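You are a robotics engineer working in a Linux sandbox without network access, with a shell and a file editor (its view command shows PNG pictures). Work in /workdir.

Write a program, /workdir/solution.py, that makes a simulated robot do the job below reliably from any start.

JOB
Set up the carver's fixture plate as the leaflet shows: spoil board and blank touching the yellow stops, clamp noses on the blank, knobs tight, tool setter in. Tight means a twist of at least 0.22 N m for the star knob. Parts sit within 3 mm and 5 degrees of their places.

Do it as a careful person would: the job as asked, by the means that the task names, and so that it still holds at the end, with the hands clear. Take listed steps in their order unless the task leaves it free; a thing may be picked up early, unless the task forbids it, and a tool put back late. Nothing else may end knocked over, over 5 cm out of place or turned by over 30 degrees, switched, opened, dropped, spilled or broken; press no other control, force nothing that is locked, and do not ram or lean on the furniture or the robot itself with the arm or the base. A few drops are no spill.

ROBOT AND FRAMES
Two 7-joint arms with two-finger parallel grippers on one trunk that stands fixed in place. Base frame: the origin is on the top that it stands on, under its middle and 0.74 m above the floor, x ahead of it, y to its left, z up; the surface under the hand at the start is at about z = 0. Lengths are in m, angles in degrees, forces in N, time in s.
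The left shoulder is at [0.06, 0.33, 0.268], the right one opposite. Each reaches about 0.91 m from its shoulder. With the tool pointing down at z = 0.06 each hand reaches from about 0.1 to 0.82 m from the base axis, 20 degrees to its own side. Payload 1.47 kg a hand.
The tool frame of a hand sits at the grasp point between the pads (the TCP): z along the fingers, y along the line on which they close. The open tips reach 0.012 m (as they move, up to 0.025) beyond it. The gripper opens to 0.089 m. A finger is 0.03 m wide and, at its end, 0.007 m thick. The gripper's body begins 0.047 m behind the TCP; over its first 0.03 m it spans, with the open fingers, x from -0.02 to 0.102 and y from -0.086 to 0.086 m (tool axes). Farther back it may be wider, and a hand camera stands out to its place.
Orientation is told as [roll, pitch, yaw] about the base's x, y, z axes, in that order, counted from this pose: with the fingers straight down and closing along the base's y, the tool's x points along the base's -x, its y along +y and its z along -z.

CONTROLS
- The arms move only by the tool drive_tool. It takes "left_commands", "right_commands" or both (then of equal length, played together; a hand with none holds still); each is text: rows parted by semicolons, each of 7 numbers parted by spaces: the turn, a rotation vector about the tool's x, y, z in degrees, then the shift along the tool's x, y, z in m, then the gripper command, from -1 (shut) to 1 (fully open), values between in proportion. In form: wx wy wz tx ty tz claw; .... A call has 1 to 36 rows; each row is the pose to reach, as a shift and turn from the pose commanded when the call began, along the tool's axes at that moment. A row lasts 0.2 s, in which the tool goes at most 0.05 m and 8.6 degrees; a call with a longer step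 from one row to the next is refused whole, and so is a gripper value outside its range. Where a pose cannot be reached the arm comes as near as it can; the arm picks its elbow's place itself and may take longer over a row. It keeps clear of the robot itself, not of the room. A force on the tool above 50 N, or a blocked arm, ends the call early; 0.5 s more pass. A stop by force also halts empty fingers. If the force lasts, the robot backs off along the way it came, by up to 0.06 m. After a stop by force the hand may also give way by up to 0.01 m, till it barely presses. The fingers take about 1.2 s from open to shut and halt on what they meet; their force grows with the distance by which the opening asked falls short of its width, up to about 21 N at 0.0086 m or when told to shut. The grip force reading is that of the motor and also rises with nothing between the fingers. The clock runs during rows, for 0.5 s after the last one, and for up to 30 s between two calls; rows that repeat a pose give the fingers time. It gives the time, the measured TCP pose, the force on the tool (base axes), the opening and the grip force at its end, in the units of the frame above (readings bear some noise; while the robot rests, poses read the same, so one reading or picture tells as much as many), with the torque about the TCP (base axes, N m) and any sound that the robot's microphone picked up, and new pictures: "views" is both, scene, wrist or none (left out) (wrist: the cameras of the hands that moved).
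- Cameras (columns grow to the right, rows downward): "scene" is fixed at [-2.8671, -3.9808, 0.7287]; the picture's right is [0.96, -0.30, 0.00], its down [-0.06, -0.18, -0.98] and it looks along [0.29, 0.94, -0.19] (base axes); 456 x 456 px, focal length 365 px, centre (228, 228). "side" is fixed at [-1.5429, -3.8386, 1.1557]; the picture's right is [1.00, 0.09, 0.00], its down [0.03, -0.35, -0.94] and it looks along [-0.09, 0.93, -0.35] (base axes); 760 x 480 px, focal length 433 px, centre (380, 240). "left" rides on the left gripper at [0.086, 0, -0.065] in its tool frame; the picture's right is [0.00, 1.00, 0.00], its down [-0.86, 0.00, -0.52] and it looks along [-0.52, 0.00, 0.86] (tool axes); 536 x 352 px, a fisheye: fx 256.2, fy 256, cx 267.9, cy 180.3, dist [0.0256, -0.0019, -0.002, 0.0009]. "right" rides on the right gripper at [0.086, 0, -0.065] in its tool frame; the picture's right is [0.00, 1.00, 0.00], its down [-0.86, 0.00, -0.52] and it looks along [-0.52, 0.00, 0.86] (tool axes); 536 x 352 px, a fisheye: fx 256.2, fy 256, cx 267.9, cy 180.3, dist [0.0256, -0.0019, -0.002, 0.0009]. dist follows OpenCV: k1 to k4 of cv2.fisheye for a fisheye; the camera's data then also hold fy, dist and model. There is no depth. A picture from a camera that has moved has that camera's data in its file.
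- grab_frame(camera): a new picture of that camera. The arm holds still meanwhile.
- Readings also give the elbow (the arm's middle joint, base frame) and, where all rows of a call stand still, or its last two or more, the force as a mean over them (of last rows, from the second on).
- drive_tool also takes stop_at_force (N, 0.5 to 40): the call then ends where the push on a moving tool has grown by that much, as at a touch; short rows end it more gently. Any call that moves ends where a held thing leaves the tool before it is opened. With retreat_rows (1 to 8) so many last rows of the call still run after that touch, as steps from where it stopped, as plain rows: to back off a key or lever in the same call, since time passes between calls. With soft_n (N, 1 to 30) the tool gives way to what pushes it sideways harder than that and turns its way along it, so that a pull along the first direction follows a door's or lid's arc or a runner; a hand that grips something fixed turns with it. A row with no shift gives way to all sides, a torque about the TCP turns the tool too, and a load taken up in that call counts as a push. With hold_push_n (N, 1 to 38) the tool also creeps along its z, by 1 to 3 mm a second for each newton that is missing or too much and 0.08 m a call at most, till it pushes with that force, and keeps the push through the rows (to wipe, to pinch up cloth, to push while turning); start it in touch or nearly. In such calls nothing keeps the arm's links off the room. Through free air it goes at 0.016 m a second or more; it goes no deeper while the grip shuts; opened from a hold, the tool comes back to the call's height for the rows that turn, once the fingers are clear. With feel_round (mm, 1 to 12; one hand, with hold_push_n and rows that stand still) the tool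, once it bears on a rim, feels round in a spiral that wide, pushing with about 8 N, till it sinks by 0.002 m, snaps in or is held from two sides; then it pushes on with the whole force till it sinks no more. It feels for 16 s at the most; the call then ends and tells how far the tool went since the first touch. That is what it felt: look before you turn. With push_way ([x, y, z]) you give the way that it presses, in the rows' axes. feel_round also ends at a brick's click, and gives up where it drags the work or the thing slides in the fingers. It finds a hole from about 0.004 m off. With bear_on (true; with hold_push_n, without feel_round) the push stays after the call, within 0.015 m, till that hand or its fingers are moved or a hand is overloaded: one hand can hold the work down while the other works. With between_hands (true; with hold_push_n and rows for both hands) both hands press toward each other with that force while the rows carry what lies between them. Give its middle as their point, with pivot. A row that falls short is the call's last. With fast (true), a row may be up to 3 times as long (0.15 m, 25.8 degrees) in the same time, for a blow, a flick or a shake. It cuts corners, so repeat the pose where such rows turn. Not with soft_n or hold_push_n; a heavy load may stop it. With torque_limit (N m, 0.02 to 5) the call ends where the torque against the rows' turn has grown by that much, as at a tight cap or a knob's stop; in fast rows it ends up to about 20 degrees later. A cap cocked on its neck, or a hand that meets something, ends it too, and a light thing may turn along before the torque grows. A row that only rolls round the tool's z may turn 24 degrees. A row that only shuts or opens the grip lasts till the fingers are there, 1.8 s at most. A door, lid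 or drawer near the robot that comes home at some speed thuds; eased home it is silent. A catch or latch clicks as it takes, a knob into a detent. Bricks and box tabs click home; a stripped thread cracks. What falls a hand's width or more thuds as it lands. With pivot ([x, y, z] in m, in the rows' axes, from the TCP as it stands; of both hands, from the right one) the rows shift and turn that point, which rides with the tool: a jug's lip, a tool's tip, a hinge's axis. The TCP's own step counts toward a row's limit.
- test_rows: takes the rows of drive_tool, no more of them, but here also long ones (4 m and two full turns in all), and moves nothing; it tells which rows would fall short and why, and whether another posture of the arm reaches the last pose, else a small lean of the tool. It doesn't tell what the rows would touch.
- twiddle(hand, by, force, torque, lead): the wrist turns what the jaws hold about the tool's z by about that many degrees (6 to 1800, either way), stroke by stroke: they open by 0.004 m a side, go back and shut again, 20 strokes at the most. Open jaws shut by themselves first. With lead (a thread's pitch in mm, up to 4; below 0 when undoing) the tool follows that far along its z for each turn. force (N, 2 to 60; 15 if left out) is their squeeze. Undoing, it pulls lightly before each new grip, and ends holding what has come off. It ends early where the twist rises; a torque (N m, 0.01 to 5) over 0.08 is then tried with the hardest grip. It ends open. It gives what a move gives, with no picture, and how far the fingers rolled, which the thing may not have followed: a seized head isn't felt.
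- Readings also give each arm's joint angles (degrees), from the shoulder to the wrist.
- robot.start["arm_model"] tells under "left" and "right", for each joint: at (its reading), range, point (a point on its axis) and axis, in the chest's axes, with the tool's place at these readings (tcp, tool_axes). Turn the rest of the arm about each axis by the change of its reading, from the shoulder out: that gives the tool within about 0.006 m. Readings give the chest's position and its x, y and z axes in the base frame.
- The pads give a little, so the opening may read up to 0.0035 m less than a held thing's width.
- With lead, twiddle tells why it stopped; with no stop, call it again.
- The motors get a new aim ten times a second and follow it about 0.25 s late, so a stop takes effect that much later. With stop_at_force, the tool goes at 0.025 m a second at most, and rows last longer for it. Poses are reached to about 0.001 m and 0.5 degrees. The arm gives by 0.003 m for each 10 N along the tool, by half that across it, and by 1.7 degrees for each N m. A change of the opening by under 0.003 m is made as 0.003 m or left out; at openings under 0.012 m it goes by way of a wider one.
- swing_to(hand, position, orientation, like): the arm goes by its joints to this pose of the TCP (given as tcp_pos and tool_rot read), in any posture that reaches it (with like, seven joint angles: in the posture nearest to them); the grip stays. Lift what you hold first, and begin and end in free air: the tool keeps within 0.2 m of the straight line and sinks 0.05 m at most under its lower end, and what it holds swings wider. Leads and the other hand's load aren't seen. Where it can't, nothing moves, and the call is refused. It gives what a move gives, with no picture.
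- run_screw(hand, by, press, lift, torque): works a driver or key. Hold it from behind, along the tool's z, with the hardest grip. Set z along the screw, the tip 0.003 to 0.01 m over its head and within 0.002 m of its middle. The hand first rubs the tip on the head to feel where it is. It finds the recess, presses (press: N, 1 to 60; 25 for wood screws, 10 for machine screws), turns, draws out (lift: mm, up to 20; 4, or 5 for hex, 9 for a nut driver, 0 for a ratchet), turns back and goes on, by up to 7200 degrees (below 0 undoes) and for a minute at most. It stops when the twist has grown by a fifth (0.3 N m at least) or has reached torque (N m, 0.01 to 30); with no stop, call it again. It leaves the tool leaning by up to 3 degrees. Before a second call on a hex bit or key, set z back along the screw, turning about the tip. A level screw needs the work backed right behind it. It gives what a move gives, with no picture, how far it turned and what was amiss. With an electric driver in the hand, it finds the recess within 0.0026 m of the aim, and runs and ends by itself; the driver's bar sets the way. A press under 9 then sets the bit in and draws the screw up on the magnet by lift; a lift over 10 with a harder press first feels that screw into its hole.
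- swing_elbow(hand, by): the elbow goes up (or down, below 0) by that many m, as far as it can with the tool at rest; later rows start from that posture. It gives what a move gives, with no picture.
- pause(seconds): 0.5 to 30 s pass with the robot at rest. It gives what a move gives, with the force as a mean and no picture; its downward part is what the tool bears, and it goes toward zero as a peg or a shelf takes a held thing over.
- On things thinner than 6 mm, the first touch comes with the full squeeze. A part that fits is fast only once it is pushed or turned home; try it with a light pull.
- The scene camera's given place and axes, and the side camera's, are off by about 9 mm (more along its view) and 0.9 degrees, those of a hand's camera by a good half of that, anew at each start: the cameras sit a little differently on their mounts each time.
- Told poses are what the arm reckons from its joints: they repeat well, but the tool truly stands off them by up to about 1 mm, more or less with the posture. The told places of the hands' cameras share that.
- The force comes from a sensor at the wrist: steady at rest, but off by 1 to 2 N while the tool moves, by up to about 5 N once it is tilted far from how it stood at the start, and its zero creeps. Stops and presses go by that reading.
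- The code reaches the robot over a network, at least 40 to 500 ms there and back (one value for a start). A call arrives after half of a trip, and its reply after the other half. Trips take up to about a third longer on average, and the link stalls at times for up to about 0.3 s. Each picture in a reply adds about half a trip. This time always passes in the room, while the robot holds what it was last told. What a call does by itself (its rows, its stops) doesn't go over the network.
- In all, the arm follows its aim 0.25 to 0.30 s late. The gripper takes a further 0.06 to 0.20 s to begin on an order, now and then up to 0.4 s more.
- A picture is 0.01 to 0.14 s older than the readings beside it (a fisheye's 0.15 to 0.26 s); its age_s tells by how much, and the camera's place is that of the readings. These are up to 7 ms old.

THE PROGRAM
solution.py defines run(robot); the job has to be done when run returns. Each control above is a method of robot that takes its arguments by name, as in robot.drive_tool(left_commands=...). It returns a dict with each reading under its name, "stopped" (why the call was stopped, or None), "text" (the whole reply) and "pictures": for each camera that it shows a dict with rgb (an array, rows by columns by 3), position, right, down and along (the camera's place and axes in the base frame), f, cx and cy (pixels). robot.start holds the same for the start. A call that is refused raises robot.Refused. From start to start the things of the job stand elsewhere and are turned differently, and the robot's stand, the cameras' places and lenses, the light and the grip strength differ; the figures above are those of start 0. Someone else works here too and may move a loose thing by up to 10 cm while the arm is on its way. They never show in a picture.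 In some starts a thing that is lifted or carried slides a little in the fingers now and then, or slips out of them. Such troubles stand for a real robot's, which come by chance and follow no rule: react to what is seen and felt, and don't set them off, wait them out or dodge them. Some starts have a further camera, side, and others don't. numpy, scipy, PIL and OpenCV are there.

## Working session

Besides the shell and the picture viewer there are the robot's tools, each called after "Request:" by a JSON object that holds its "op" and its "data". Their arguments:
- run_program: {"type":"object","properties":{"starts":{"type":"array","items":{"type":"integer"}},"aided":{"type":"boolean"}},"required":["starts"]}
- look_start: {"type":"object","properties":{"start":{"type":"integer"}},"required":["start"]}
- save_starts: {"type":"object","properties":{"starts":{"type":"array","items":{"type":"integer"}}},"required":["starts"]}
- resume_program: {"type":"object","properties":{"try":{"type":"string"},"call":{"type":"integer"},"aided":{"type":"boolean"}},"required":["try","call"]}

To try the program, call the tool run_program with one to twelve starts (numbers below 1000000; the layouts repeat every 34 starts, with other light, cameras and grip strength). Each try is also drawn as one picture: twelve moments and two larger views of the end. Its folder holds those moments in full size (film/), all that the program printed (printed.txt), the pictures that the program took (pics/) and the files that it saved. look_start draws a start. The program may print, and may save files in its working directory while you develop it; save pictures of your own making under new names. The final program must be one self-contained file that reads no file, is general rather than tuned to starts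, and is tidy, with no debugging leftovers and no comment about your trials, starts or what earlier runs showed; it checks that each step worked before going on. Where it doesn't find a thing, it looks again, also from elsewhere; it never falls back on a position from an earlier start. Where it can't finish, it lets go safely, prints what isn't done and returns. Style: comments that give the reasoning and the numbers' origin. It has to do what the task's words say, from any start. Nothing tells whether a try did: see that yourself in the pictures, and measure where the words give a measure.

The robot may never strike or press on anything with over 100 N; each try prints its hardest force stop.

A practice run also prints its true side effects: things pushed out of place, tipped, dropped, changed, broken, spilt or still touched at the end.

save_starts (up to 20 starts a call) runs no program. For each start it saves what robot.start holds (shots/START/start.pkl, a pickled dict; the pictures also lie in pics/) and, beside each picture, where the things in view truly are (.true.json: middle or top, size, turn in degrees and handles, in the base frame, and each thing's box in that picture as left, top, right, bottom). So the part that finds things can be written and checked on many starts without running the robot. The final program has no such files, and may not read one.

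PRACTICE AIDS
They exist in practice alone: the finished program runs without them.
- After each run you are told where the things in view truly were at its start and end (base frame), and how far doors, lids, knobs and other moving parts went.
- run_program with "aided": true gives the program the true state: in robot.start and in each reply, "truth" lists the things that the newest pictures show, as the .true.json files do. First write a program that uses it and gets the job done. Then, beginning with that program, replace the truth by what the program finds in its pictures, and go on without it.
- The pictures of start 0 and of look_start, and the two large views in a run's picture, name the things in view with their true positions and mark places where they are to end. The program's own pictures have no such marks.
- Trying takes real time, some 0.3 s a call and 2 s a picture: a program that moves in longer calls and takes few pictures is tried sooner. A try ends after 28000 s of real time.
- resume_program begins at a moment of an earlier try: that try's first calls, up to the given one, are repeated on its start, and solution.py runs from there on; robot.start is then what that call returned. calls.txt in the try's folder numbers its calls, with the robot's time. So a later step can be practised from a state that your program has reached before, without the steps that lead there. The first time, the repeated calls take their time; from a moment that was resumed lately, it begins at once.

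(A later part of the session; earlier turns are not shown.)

```bash
cd /workdir; python3 fin.py '023*'; for s in 12 18 19 20 22 23 25 26; do echo == $s; grep -E "against|ASTRAY|^[a-zA-Z]" runs/023_start$s/dev.txt | tr '\n' ';' | cut -c1-400; echo; done; cat runs/023_start12/printed.txt | tail -20 | cut -c1-600; ls runs/023_start12
```

```text
023_start12  y0 y0 y0 r0 r0 r0 cla(0.9,0.0,0) cla(0.9,0.0,0) cla(-0.1,0.0,0) k67 k67 k67 boa(0.9,1.0,0) bla(0.9,1.0,0) s26
023_start18  y0 y0 y1 r0 r0 r0 cla(1.0,0.0,0) cla(-1.0,1.0,0) cla(0.0,-0.0,-1) k67 k67 k67 boa(1.0,1.0,0) bla(1.0,0.0,0) s26
023_start19  y0 y0 y0 r0 r0 r0 cla(0.9,-0.1,0) cla(-0.1,-1.1,0) cla(-1.1,-0.1,0) k67 k67 k67 boa(0.9,0.9,0) bla(0.9,-0.1,0) s26
023_start20  y0 y0 y0 r0 r0 r0 cla(1.0,-0.1,0) cla(-1.0,-0.1,0) cla(0.0,0.9,0) k67 k67 k67 boa(1.0,-0.1,0) bla(1.0,-0.1,0) s26
023_start22  y0 y0 y0 r0 r0 r0 cla(0.9,-1.1,0) cla(-0.1,-1.1,0) cla(0.9,0.9,0) k67 k67 k67 boa(0.9,0.9,0) bla(0.9,0.9,0) s26
023_start23  y0 y0 y1 r0 r0 r0 cla(0.0,1.0,0) cla(0.0,0.0,0) cla(1.0,0.0,0) k67 k67 k67 boa(1.0,0.0,0) bla(1.0,0.0,0) s26
023_start25  y0 y0 y0 r0 r0 r0 cla(0.0,0.0,0) cla(0.0,0.0,0) cla(0.0,0.0,0) k67 k67 k67 boa(1.0,1.0,0) bla(1.0,1.0,0) s26
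023_start26  y0 y0 y0 r0 r0 r0 cla(0.9,1.0,0) cla(-0.1,1.0,0) cla(-0.1,1.0,0) k67 k67 k67 boa(0.9,1.0,0) bla(0.9,1.0,0) s26
== 12
[175] against 1.03 -0.9;[197] against 0.5425 -1.15;[243] against 0.2695 0.5097;star knob: there is no room to set it down as it is held.;[529]    check star knob seen 0.88 col 0.80 misfit 0.11 gain 0.27 off 2.5 turned 2.2 ASTRAY;The fixture is set up.;calls 540 cpu 48;

== 18
[90]    check yellow stop seen 0.53 col 0.69 misfit 0.09 gain 0.43 off 2.7 turned 2.4 ASTRAY;yellow stop: no hand can get at it.;[190] against 0.21 -0.5602;[231] against 1.12 0.616;[253] against 0.78 2.01;The fixture is set up.;calls 552 cpu 60;

== 19
[147] against 0.1073 -0.4174;[187] against 0.3245 0.5293;[210]    check yellow stop seen 0.42 col 0.27 misfit 0.41 gain 0.08 off 1.5 turned 2.3 ASTRAY;red heel post: there is no room to set it down as it is held.;[447]    check strap clamp seen 0.48 col 0.80 misfit 0.42 gain 0.20 off 2.8 turned 2.0 ASTRAY;[478]    check star knob seen 0.85 col 0.81 misfit 0.14 gain 0.54 off 2.7 turned 10.0 ASTRAY;

== 20
[155] against 0.163 -0.039;[194] against 0.6329 1.03;The fixture is set up.;calls 434 cpu 37;

== 22
[112]    check yellow stop seen 0.49 col 0.69 misfit 0.13 gain 0.37 off 2.6 turned 9.6 ASTRAY;spoil board: it did not come up with the hand.;[179] against 0.1138 -0.0723;[221] against 0.1223 1.2;The fixture is set up.;calls 446 cpu 32;

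== 23
[53]    check yellow stop seen 0.37 col 0.04 misfit 0.94 gain 0.01 off 0.7 turned 0.0 ASTRAY;[170] against 0.2512 0.0062;[212] against 0.2621 1.07;strap clamp: no hand can get at it.;The fixture is set up.;calls 455 cpu 43;

== 25
[107]    check yellow stop seen 0.43 col 0.69 misfit 0.23 gain 0.44 off 2.5 turned 0.5 ASTRAY;[156] against 0.4177 0.0023;[203] against 0.5186 1.07;strap clamp: the fingers met something beside it.;The fixture is set up.;calls 474 cpu 42;

== 26
[52]    check yellow stop seen 0.35 col 0.23 misfit 0.40 gain 0.48 off 2.9 turned 1.7 ASTRAY;[170] against 0.2633 -0.3297;[212] against 0.6097 0.6064;red heel post: the fingers did not close on it.;strap clamp: it did not come up with the hand.;[502]    check strap clamp seen 0.45 col 0.69 misfit 0.33 gain 0.17 off 3.4 turned 1.0 ASTRAY;The fixture is set up.;calls 535 cpu 48;

[303] REFUSED swing_to it found no way there; nothing moved
star knob: there is no room to set it down as it is held.
The fixture is set up.
calls 540 cpu 48

bench.pkl
calls.txt
dev.txt
film
film.png
log.pkl
pics
printed.txt
solution.py
```

View /workdir/runs/023_start26/film.png

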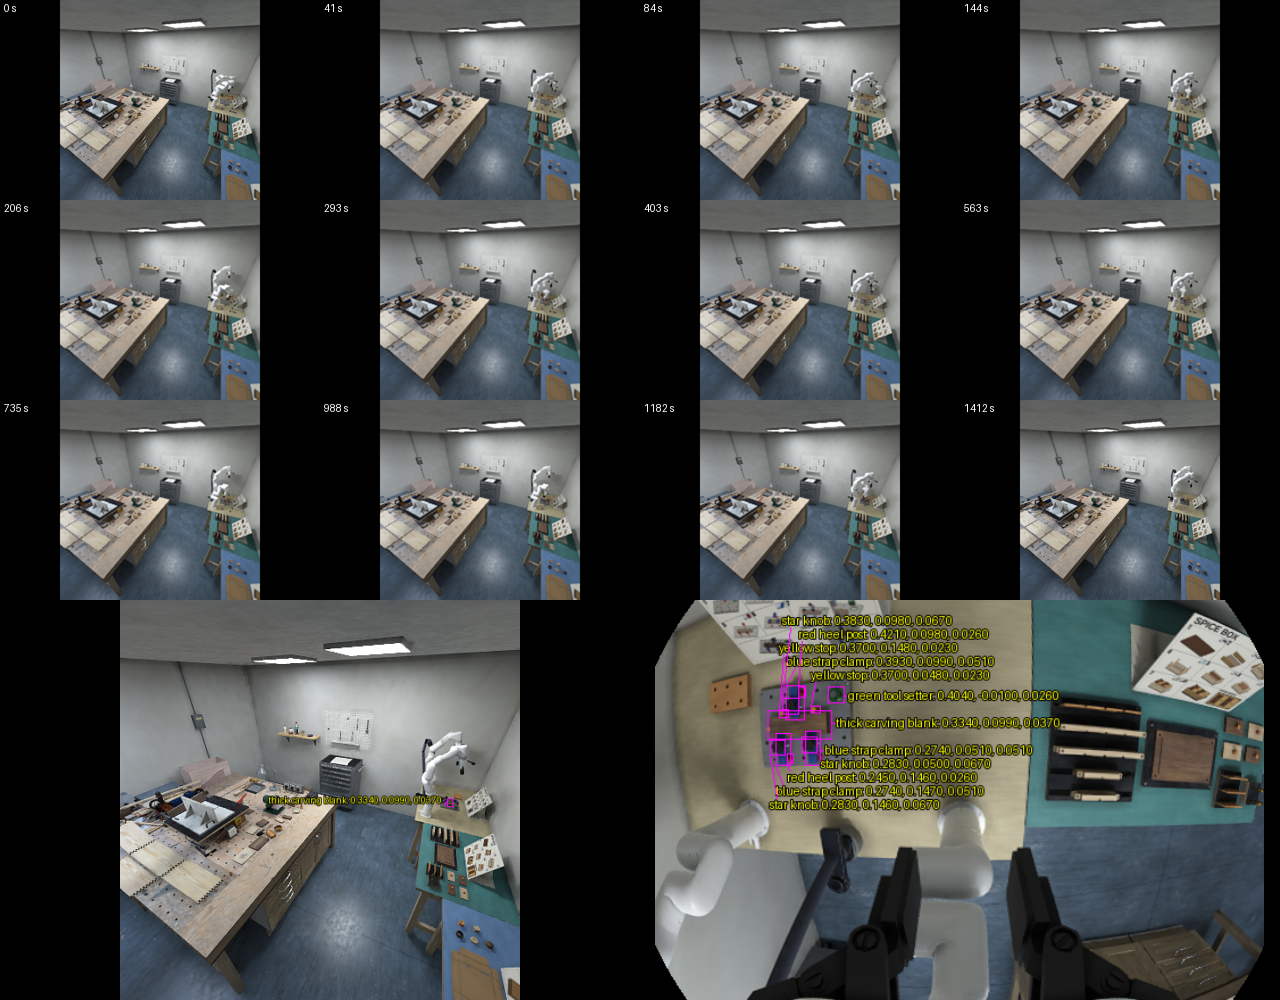

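```bash
cd /workdir && cat build.sh && wc -l src/* solution.py
```

```text
#!/bin/bash
# ./build.sh [final | experiment.py]
cd /workdir
join() { for f in "$@"; do cat $f; echo; echo; done | sed -e :a -e '/^\n*$/{$d;N;ba' -e '}'; }
if [ "$1" = final ]; then join src/[a-z]_*.py > solution.py; else join src/[a-z]_*.py $1 src/dev.py > solution.py; fi
python3 -m py_compile solution.py && wc -l solution.py
   283 src/a_parts.py
   536 src/b_vision.py
   465 src/c_motion.py
   317 src/d_bench.py
    49 src/dev.py
   175 src/e_plans.py
   450 src/f_job.py
  2287 solution.py
  4562 total
```

```bash
cd /workdir && cat src/a_parts.py
```

```text
"""Set up the carver's fixture plate in the leaflet's order.

Stops, spoil board, blank, heel posts, clamps, knobs and tool setter are found with the hand
cameras by fitting their outlines, carried by whichever arm has room, and seated by touch.
Lengths are in m and angles in degrees unless a name says otherwise; poses are 4 x 4 matrices.
"""
import collections
import copy
import functools
import itertools

import cv2
import numpy as np
from numpy.linalg import inv, norm
from scipy.ndimage import maximum_filter1d
from scipy.optimize import least_squares
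from scipy.sparse.csgraph import dijkstra
from scipy.spatial import ConvexHull
from scipy.spatial.distance import cdist
from scipy.spatial.transform import Rotation

# ------------------------------------------------------------------------------------ geometry

X, Y, Z = np.eye(3)


class Trouble(Exception):
    """A step did not work out; the message says why."""


def pose(rotation=np.eye(3), position=(0, 0, 0)):
    T = np.eye(4)
    T[:3, :3], T[:3, 3] = rotation, position
    return T


def shift(position):
    return pose(position=position)


def turn(axis, degrees):
    return pose(Rotation.from_rotvec(np.multiply(axis, degrees), degrees=True).as_matrix())


def apply(T, points):
    return np.asarray(points) @ T[:3, :3].T + T[:3, 3]


def unit(v):
    return v / (norm(v, axis=-1, keepdims=True) + 1e-12)


def angle(u, v):
    return np.degrees(np.arccos(np.clip(unit(u) @ unit(v), -1, 1)))


def rotation_between(A, B):
    """Rotation vector (radians, base axes) that takes pose A's axes to pose B's."""
    return Rotation.from_matrix(B[:3, :3] @ A[:3, :3].T).as_rotvec()


def blend(A, B, share):
    R = Rotation.from_rotvec(share * rotation_between(A, B)).as_matrix() @ A[:3, :3]
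    return pose(R, A[:3, 3] + share * (B[:3, 3] - A[:3, 3]))


def ramp(value, low, high):
    return np.clip((value - low) / (high - low), 0, 1)


def disc(radius):
    return cv2.getStructuringElement(cv2.MORPH_ELLIPSE, (2 * radius + 1,) * 2)


def lathe(*profile):
    """Corners of a convex turned body, from (radius, height) pairs."""
    a = np.radians(np.arange(0, 360, 15))
    return np.vstack([np.c_[r * np.cos(a), r * np.sin(a), np.full(len(a), z)] for r, z in profile])


def box(low, high):
    return np.array(list(itertools.product(*zip(low, high))))


def slab(length, width, height):
    return box((-length / 2, -width / 2, 0), (length / 2, width / 2, height))


def beyond(corners, points):
    """How far points lie outside a convex body as seen from above, below zero inside."""
    sides = ConvexHull(corners[:, :2]).equations
    return (points[..., :2] @ sides[:, :2].T + sides[:, 2]).max(-1)


def skin(pieces, spacing=0.004):
    """Points that cover the surfaces of convex pieces, for clearance checks."""
    points = []
    for piece in pieces:
        for a, b, c in piece[ConvexHull(piece).simplices]:
            n = int(max(norm(b - a), norm(c - a), norm(c - b)) / spacing) + 1
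            i, j = np.triu_indices(n + 1)
            points.append(a + np.outer(i / n, b - a) + np.outer((j - i) / n, c - a))
    points = np.vstack(points)
    return points[np.unique(np.round(points / spacing * 1.3), axis=0, return_index=True)[1]]


# ------------------------------------------------------------------------------- the kit's parts
# All sizes are those of the kit, measured from close views with a calibrated hand camera.
# A part's frame has its origin in the middle of its underside and z up as it is fitted.

class Shape:
    """A kind of part.

    pieces: convex bodies in its colour; marks: (corners, facing) of patches in another colour;
    rests: (turn, yaws, rarity) for each way it can lie on a level top;
    pinches: (closing axis, width, point to hold, how far the tips may pass below that point);
    spin: the turn about z after which it looks the same again.
    """

    def __init__(self, name, pieces, rests, pinches=(), spin=360, marks=(), count=1):
        self.name, self.pieces, self.rests, self.pinches = name, pieces, rests, pinches
        self.spin, self.marks, self.count, self.kind = spin, marks, count, self
        self.corners = np.vstack(list(pieces) + [corners for corners, _ in marks])
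        self.height = self.corners[:, 2].max()
        self.middle = Z * self.height / 2
        self.radius = norm(self.corners - self.middle, axis=1).max()
        self.skin = skin(pieces)

    def looking(self, pieces):
        """The same kind of part with another outline."""
        other = copy.copy(self)
        other.pieces = pieces
        return other

    def lowest(self, T):
        return apply(T, self.corners)[:, 2].min()

    def resting(self, turned, xy, level):
        """The pose with the given turn, its middle over xy and its lowest point on level."""
        return shift([*(np.asarray(xy[:2]) - apply(turned, self.middle)[:2]), level - self.lowest(turned)]) @ turned


UPRIGHT, UPSIDE_DOWN, ON_SIDE, ON_END = np.eye(4), turn(X, 180), turn(X, 90), turn(Y, -90)
ROUND = 15
ROUND_RESTS = [(UPRIGHT, [0], 0), (ON_END, range(0, 360, 20), 0.03), (UPSIDE_DOWN, [0], 0.1)]
FLAT_RESTS = [(UPRIGHT, range(0, 180, 10), 0)]
SPIGOT = 0.013


def pin_shape(name, radius, height):
    """The tips end 6 mm above the head's shoulder, and so above the plate; lying, it can also be held endwise."""
    pieces = [lathe((0.0033, 0), (0.0045, 0.002), (0.0045, SPIGOT)), lathe((radius, SPIGOT), (radius, height))]
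    pinches = [(Y, 2 * radius, 0.029 * Z, 0.01), (Z, height, height / 2 * Z, 0.006)]
    return Shape(name, pieces, ROUND_RESTS, pinches, ROUND, count=3)


def board_shape(name, thickness):
    """Held 25 mm off the middle, the fingers come down between the studs and the stops."""
    pinches = [(Y, 0.056, np.array([x, 0, thickness / 2]), 0.003) for x in (0, -0.025, 0.025, -0.05, 0.05, -0.075, 0.075)]
    return Shape(name, [slab(0.18, 0.056, thickness)], FLAT_RESTS, pinches, 180)


STOP = pin_shape("yellow stop", 0.008, 0.036)
POST = pin_shape("red heel post", 0.011, 0.041)
SPOIL = board_shape("spoil board", 0.010)
BLANK = board_shape("blank", 0.018)
BLOCK = Shape("post block", [slab(0.17, 0.096, 0.02)], FLAT_RESTS)

# The clamp's x points to its bevelled nose; the hole lies off the middle, toward the nose.
CLAMP_HOLE = np.array([0.009, 0, 0])
CLAMP = Shape(
    "strap clamp",
    [np.array([(x, y, z) for y in (-0.012, 0.012)
               for x, z in ((0.041, 0), (0.041, 0.003), (0.028, 0.01), (-0.041, 0.01), (-0.041, 0))])],
    [(UPRIGHT, range(0, 360, 12), 0), (ON_END, range(0, 360, 30), 0.1), (UPSIDE_DOWN, range(0, 360, 12), 0.12),
     (ON_SIDE, range(0, 360, 12), 0.2), (inv(ON_SIDE), range(0, 360, 12), 0.2)],
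    [(axis, width, np.array([x, 0, 0.005]), 0.003) for x in (0.009, -0.008, 0.021, -0.028) for axis, width in ((Y, 0.024), (Z, 0.01))],
    marks=[(lathe((0.0045, 0.01)) + CLAMP_HOLE, Z), (lathe((0.0045, 0)) + CLAMP_HOLE, -Z)], count=3)

# Six lobes round a core, on a brass hub. The first lobe lies on x, so pads along y meet two each.
KNOB = Shape(
    "star knob",
    [lathe((0.0145, 0.011), (0.0145, 0.023))]
    + [apply(turn(Z, a), lathe((0.005, 0.011), (0.005, 0.023))[::2] + 0.0125 * X) for a in range(0, 360, 60)],
    [(UPRIGHT, range(0, 60, 15), 0), (ON_SIDE, range(0, 360, 30), 0.1), (UPSIDE_DOWN, range(0, 60, 15), 0.12)],
    [(Y, 0.032, 0.017 * Z, 0.008)], 60, [(lathe((0.008, 0), (0.008, 0.011)), -Z)], count=3)

SETTER = Shape("tool setter", [lathe((0.016, 0), (0.016, 0.027))],
               [(UPRIGHT, [0], 0), (ON_END, range(0, 360, 20), 0.1), (UPSIDE_DOWN, [0], 0.2)],
               [(Y, 0.032, 0.02 * Z, 0.007)], ROUND, [(lathe((0.0095, 0.027), (0.0095, 0.031)), Z)])

PINS, BOARDS, WOODS = (STOP, POST), (SPOIL, BLANK), (SPOIL, BLANK, BLOCK)
COLOURS = [(STOP,), (POST,), WOODS, (CLAMP,), (KNOB,), (SETTER,)]
SHAPES = sum(COLOURS, ())

# The plate's frame has its origin on the top face, under the blank's middle, with x toward the
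# leaflet and y toward the end stop, as the leaflet's view from above has it.
PLATE_TOP = 0.018
PLATE_BODY = box((-0.11, -0.145, -PLATE_TOP), (0.11, 0.145, 0))
STOP_HOLES = [(0, 0.0982), (0.0362, 0.05), (0.0362, -0.05)]
# A pin can shift this far off its hole's axis before it bears on the wall.
PLAY = 0.0008
POST_HOLES = [(0.088, 0), (-0.088, 0.048), (-0.088, -0.048)]
POCKET, POCKET_DEPTH = (0.07, -0.108), 0.008
STACK = SPOIL.height + BLANK.height
STUDS = [(0.05, 0), (-0.05, 0.048), (-0.05, -0.048)]
STUD_HEIGHT = 0.045
STUD_BODIES = [lathe((0.004, 0), (0.004, STUD_HEIGHT)) + (*xy, 0) for xy in STUDS]
PLAIN_HOLES = [(0.088, 0.1), (0.088, 0.05), (0.088, -0.05), (-0.04, 0.125), (-0.04, -0.125),
               (-0.088, 0.1), (-0.088, 0), (-0.088, -0.1)]
# Circles to sight on: (middle, outer radius, the part whose colour it has).
DARK = "dark hole"
RINGS = ([(xy, 0.012, STOP) for xy in STOP_HOLES] + [(xy, 0.012, POST) for xy in POST_HOLES]
         + [(POCKET, 0.0233, SETTER)])
CIRCLES = RINGS + [(xy, 0.0049, DARK) for xy in PLAIN_HOLES]

# The leaflet leans back on a stand, at 60 degrees; its frame has its origin in the middle of its foot.
LEAFLET_BODY = np.array([(x, y, z) for y in (-0.21, 0.21) for x, z in ((0, 0), (0.15, 0.265), (0.193, 0))])
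LEAFLET_FACES = np.vstack([np.unique(ConvexHull(LEAFLET_BODY).equations.round(6), axis=0), (0, 0, 1, -0.265)])

# The robot's fixed parts as balls (x, y, z, radius): the mast's foot and bracket, its pole, which
# leans back by 1 in 4, and its head; then the column under a shoulder, from the shoulder's foot.
MAST = np.array([(0, 0, 0.02, 0.055), (0, 0, 0.07, 0.045), (0.04, 0, 0.1, 0.037), (-0.05, 0, 0.1, 0.04)]
                + [(0.03 - z / 4, 0, z, 0.025) for z in np.arange(0.13, 0.77, 0.03)] + [(-0.16, 0, 0.82, 0.07)])
COLUMN = np.array([(0, 0, 0.01, 0.068)] + [(0, 0, z, 0.057) for z in np.arange(0.05, 0.24, 0.045)])
COLUMN_BODIES = [lathe((0.066, 0), (0.066, 0.014)), lathe((0.052, 0), (0.052, 0.3))]

# ------------------------------------------------------------------------------------- the hand

FULL_OPENING = 0.089
FINGER_WIDTH = 0.03
PAD_HALF_WIDTH = FINGER_WIDTH / 2 + 0.001
NO_LOAD = np.zeros((0, 3))
# The tool's axes at zero roll, pitch and yaw, and the camera's nominal mount, both as specified.
TOOL_DOWN = pose(np.diag([-1.0, 1, -1]))
CAMERA_MOUNT = pose(np.array([Y, unit(np.array([-0.856, 0, -0.517])), unit(np.array([-0.517, 0, 0.856]))]).T,
                    (0.086, 0, -0.065))


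def tip_reach(opening):
    """How far the tips stand beyond the TCP: they swing on links of 55 mm (from touching a top)."""
    return np.sqrt(0.055 ** 2 - ((opening - 0.017) / 2) ** 2) - 0.0296


def hand_boxes(opening):
    """The gripper as (low, high) boxes in its tool frame, sized from the other hand's pictures."""
    w, tip = opening / 2, tip_reach(opening)
    finger = [((-PAD_HALF_WIDTH, w, tip - 0.04), (PAD_HALF_WIDTH, w + 0.007, tip)),
              ((-0.009, w, tip - 0.042), (0.009, w + 0.0135, tip - 0.007)),
              ((-0.015, w - 0.004, tip - 0.058), (0.015, w + 0.025, tip - 0.04)),
              ((-0.015, 0.02, tip - 0.1), (0.015, min(w + 0.05, 0.087), tip - 0.058))]
    mirrored = [((a[0], -b[1], a[2]), (b[0], -a[1], b[2])) for a, b in finger]
    body = [((-0.024, -0.054, -0.08), (0.034, 0.054, -0.047)),
            ((-0.036, -0.054, -0.17), (0.038, 0.054, -0.08)),
            ((-0.057, -0.02, -0.125), (-0.03, 0.02, -0.078)),
            ((0.035, -0.01, -0.127), (0.08, 0.01, -0.088)),
            ((0.074, -0.016, -0.1), (0.11, 0.016, -0.062)),
            ((-0.046, -0.046, -0.29), (0.046, 0.046, -0.17))]
    return np.array(finger + mirrored + body)


def hand_corners(opening):
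    return np.vstack([box(low, high) for low, high in hand_boxes(opening)])


@functools.cache
def hand_skin(*openings):
    """Points all over the hand, with its fingers at each of the openings."""
    fingers = [box(*size) for opening in openings for size in hand_boxes(opening)[:8]]
    return np.vstack([skin(fingers, 0.004), skin([box(*size) for size in hand_boxes(0)[8:]], 0.009),
                      *(hand_corners(opening) for opening in openings)])


@functools.cache
def hand_shell(opening):
    """A coarser skin, for keeping the hand off the walls and the leaflet."""
    return np.vstack([skin([box(*size) for size in hand_boxes(opening)[:-1]], 0.025), hand_corners(opening)[:-8]])


def tool_pose(position, yaw, pitch=0):
    return shift(position) @ turn(Z, yaw) @ turn(Y, pitch) @ TOOL_DOWN
```

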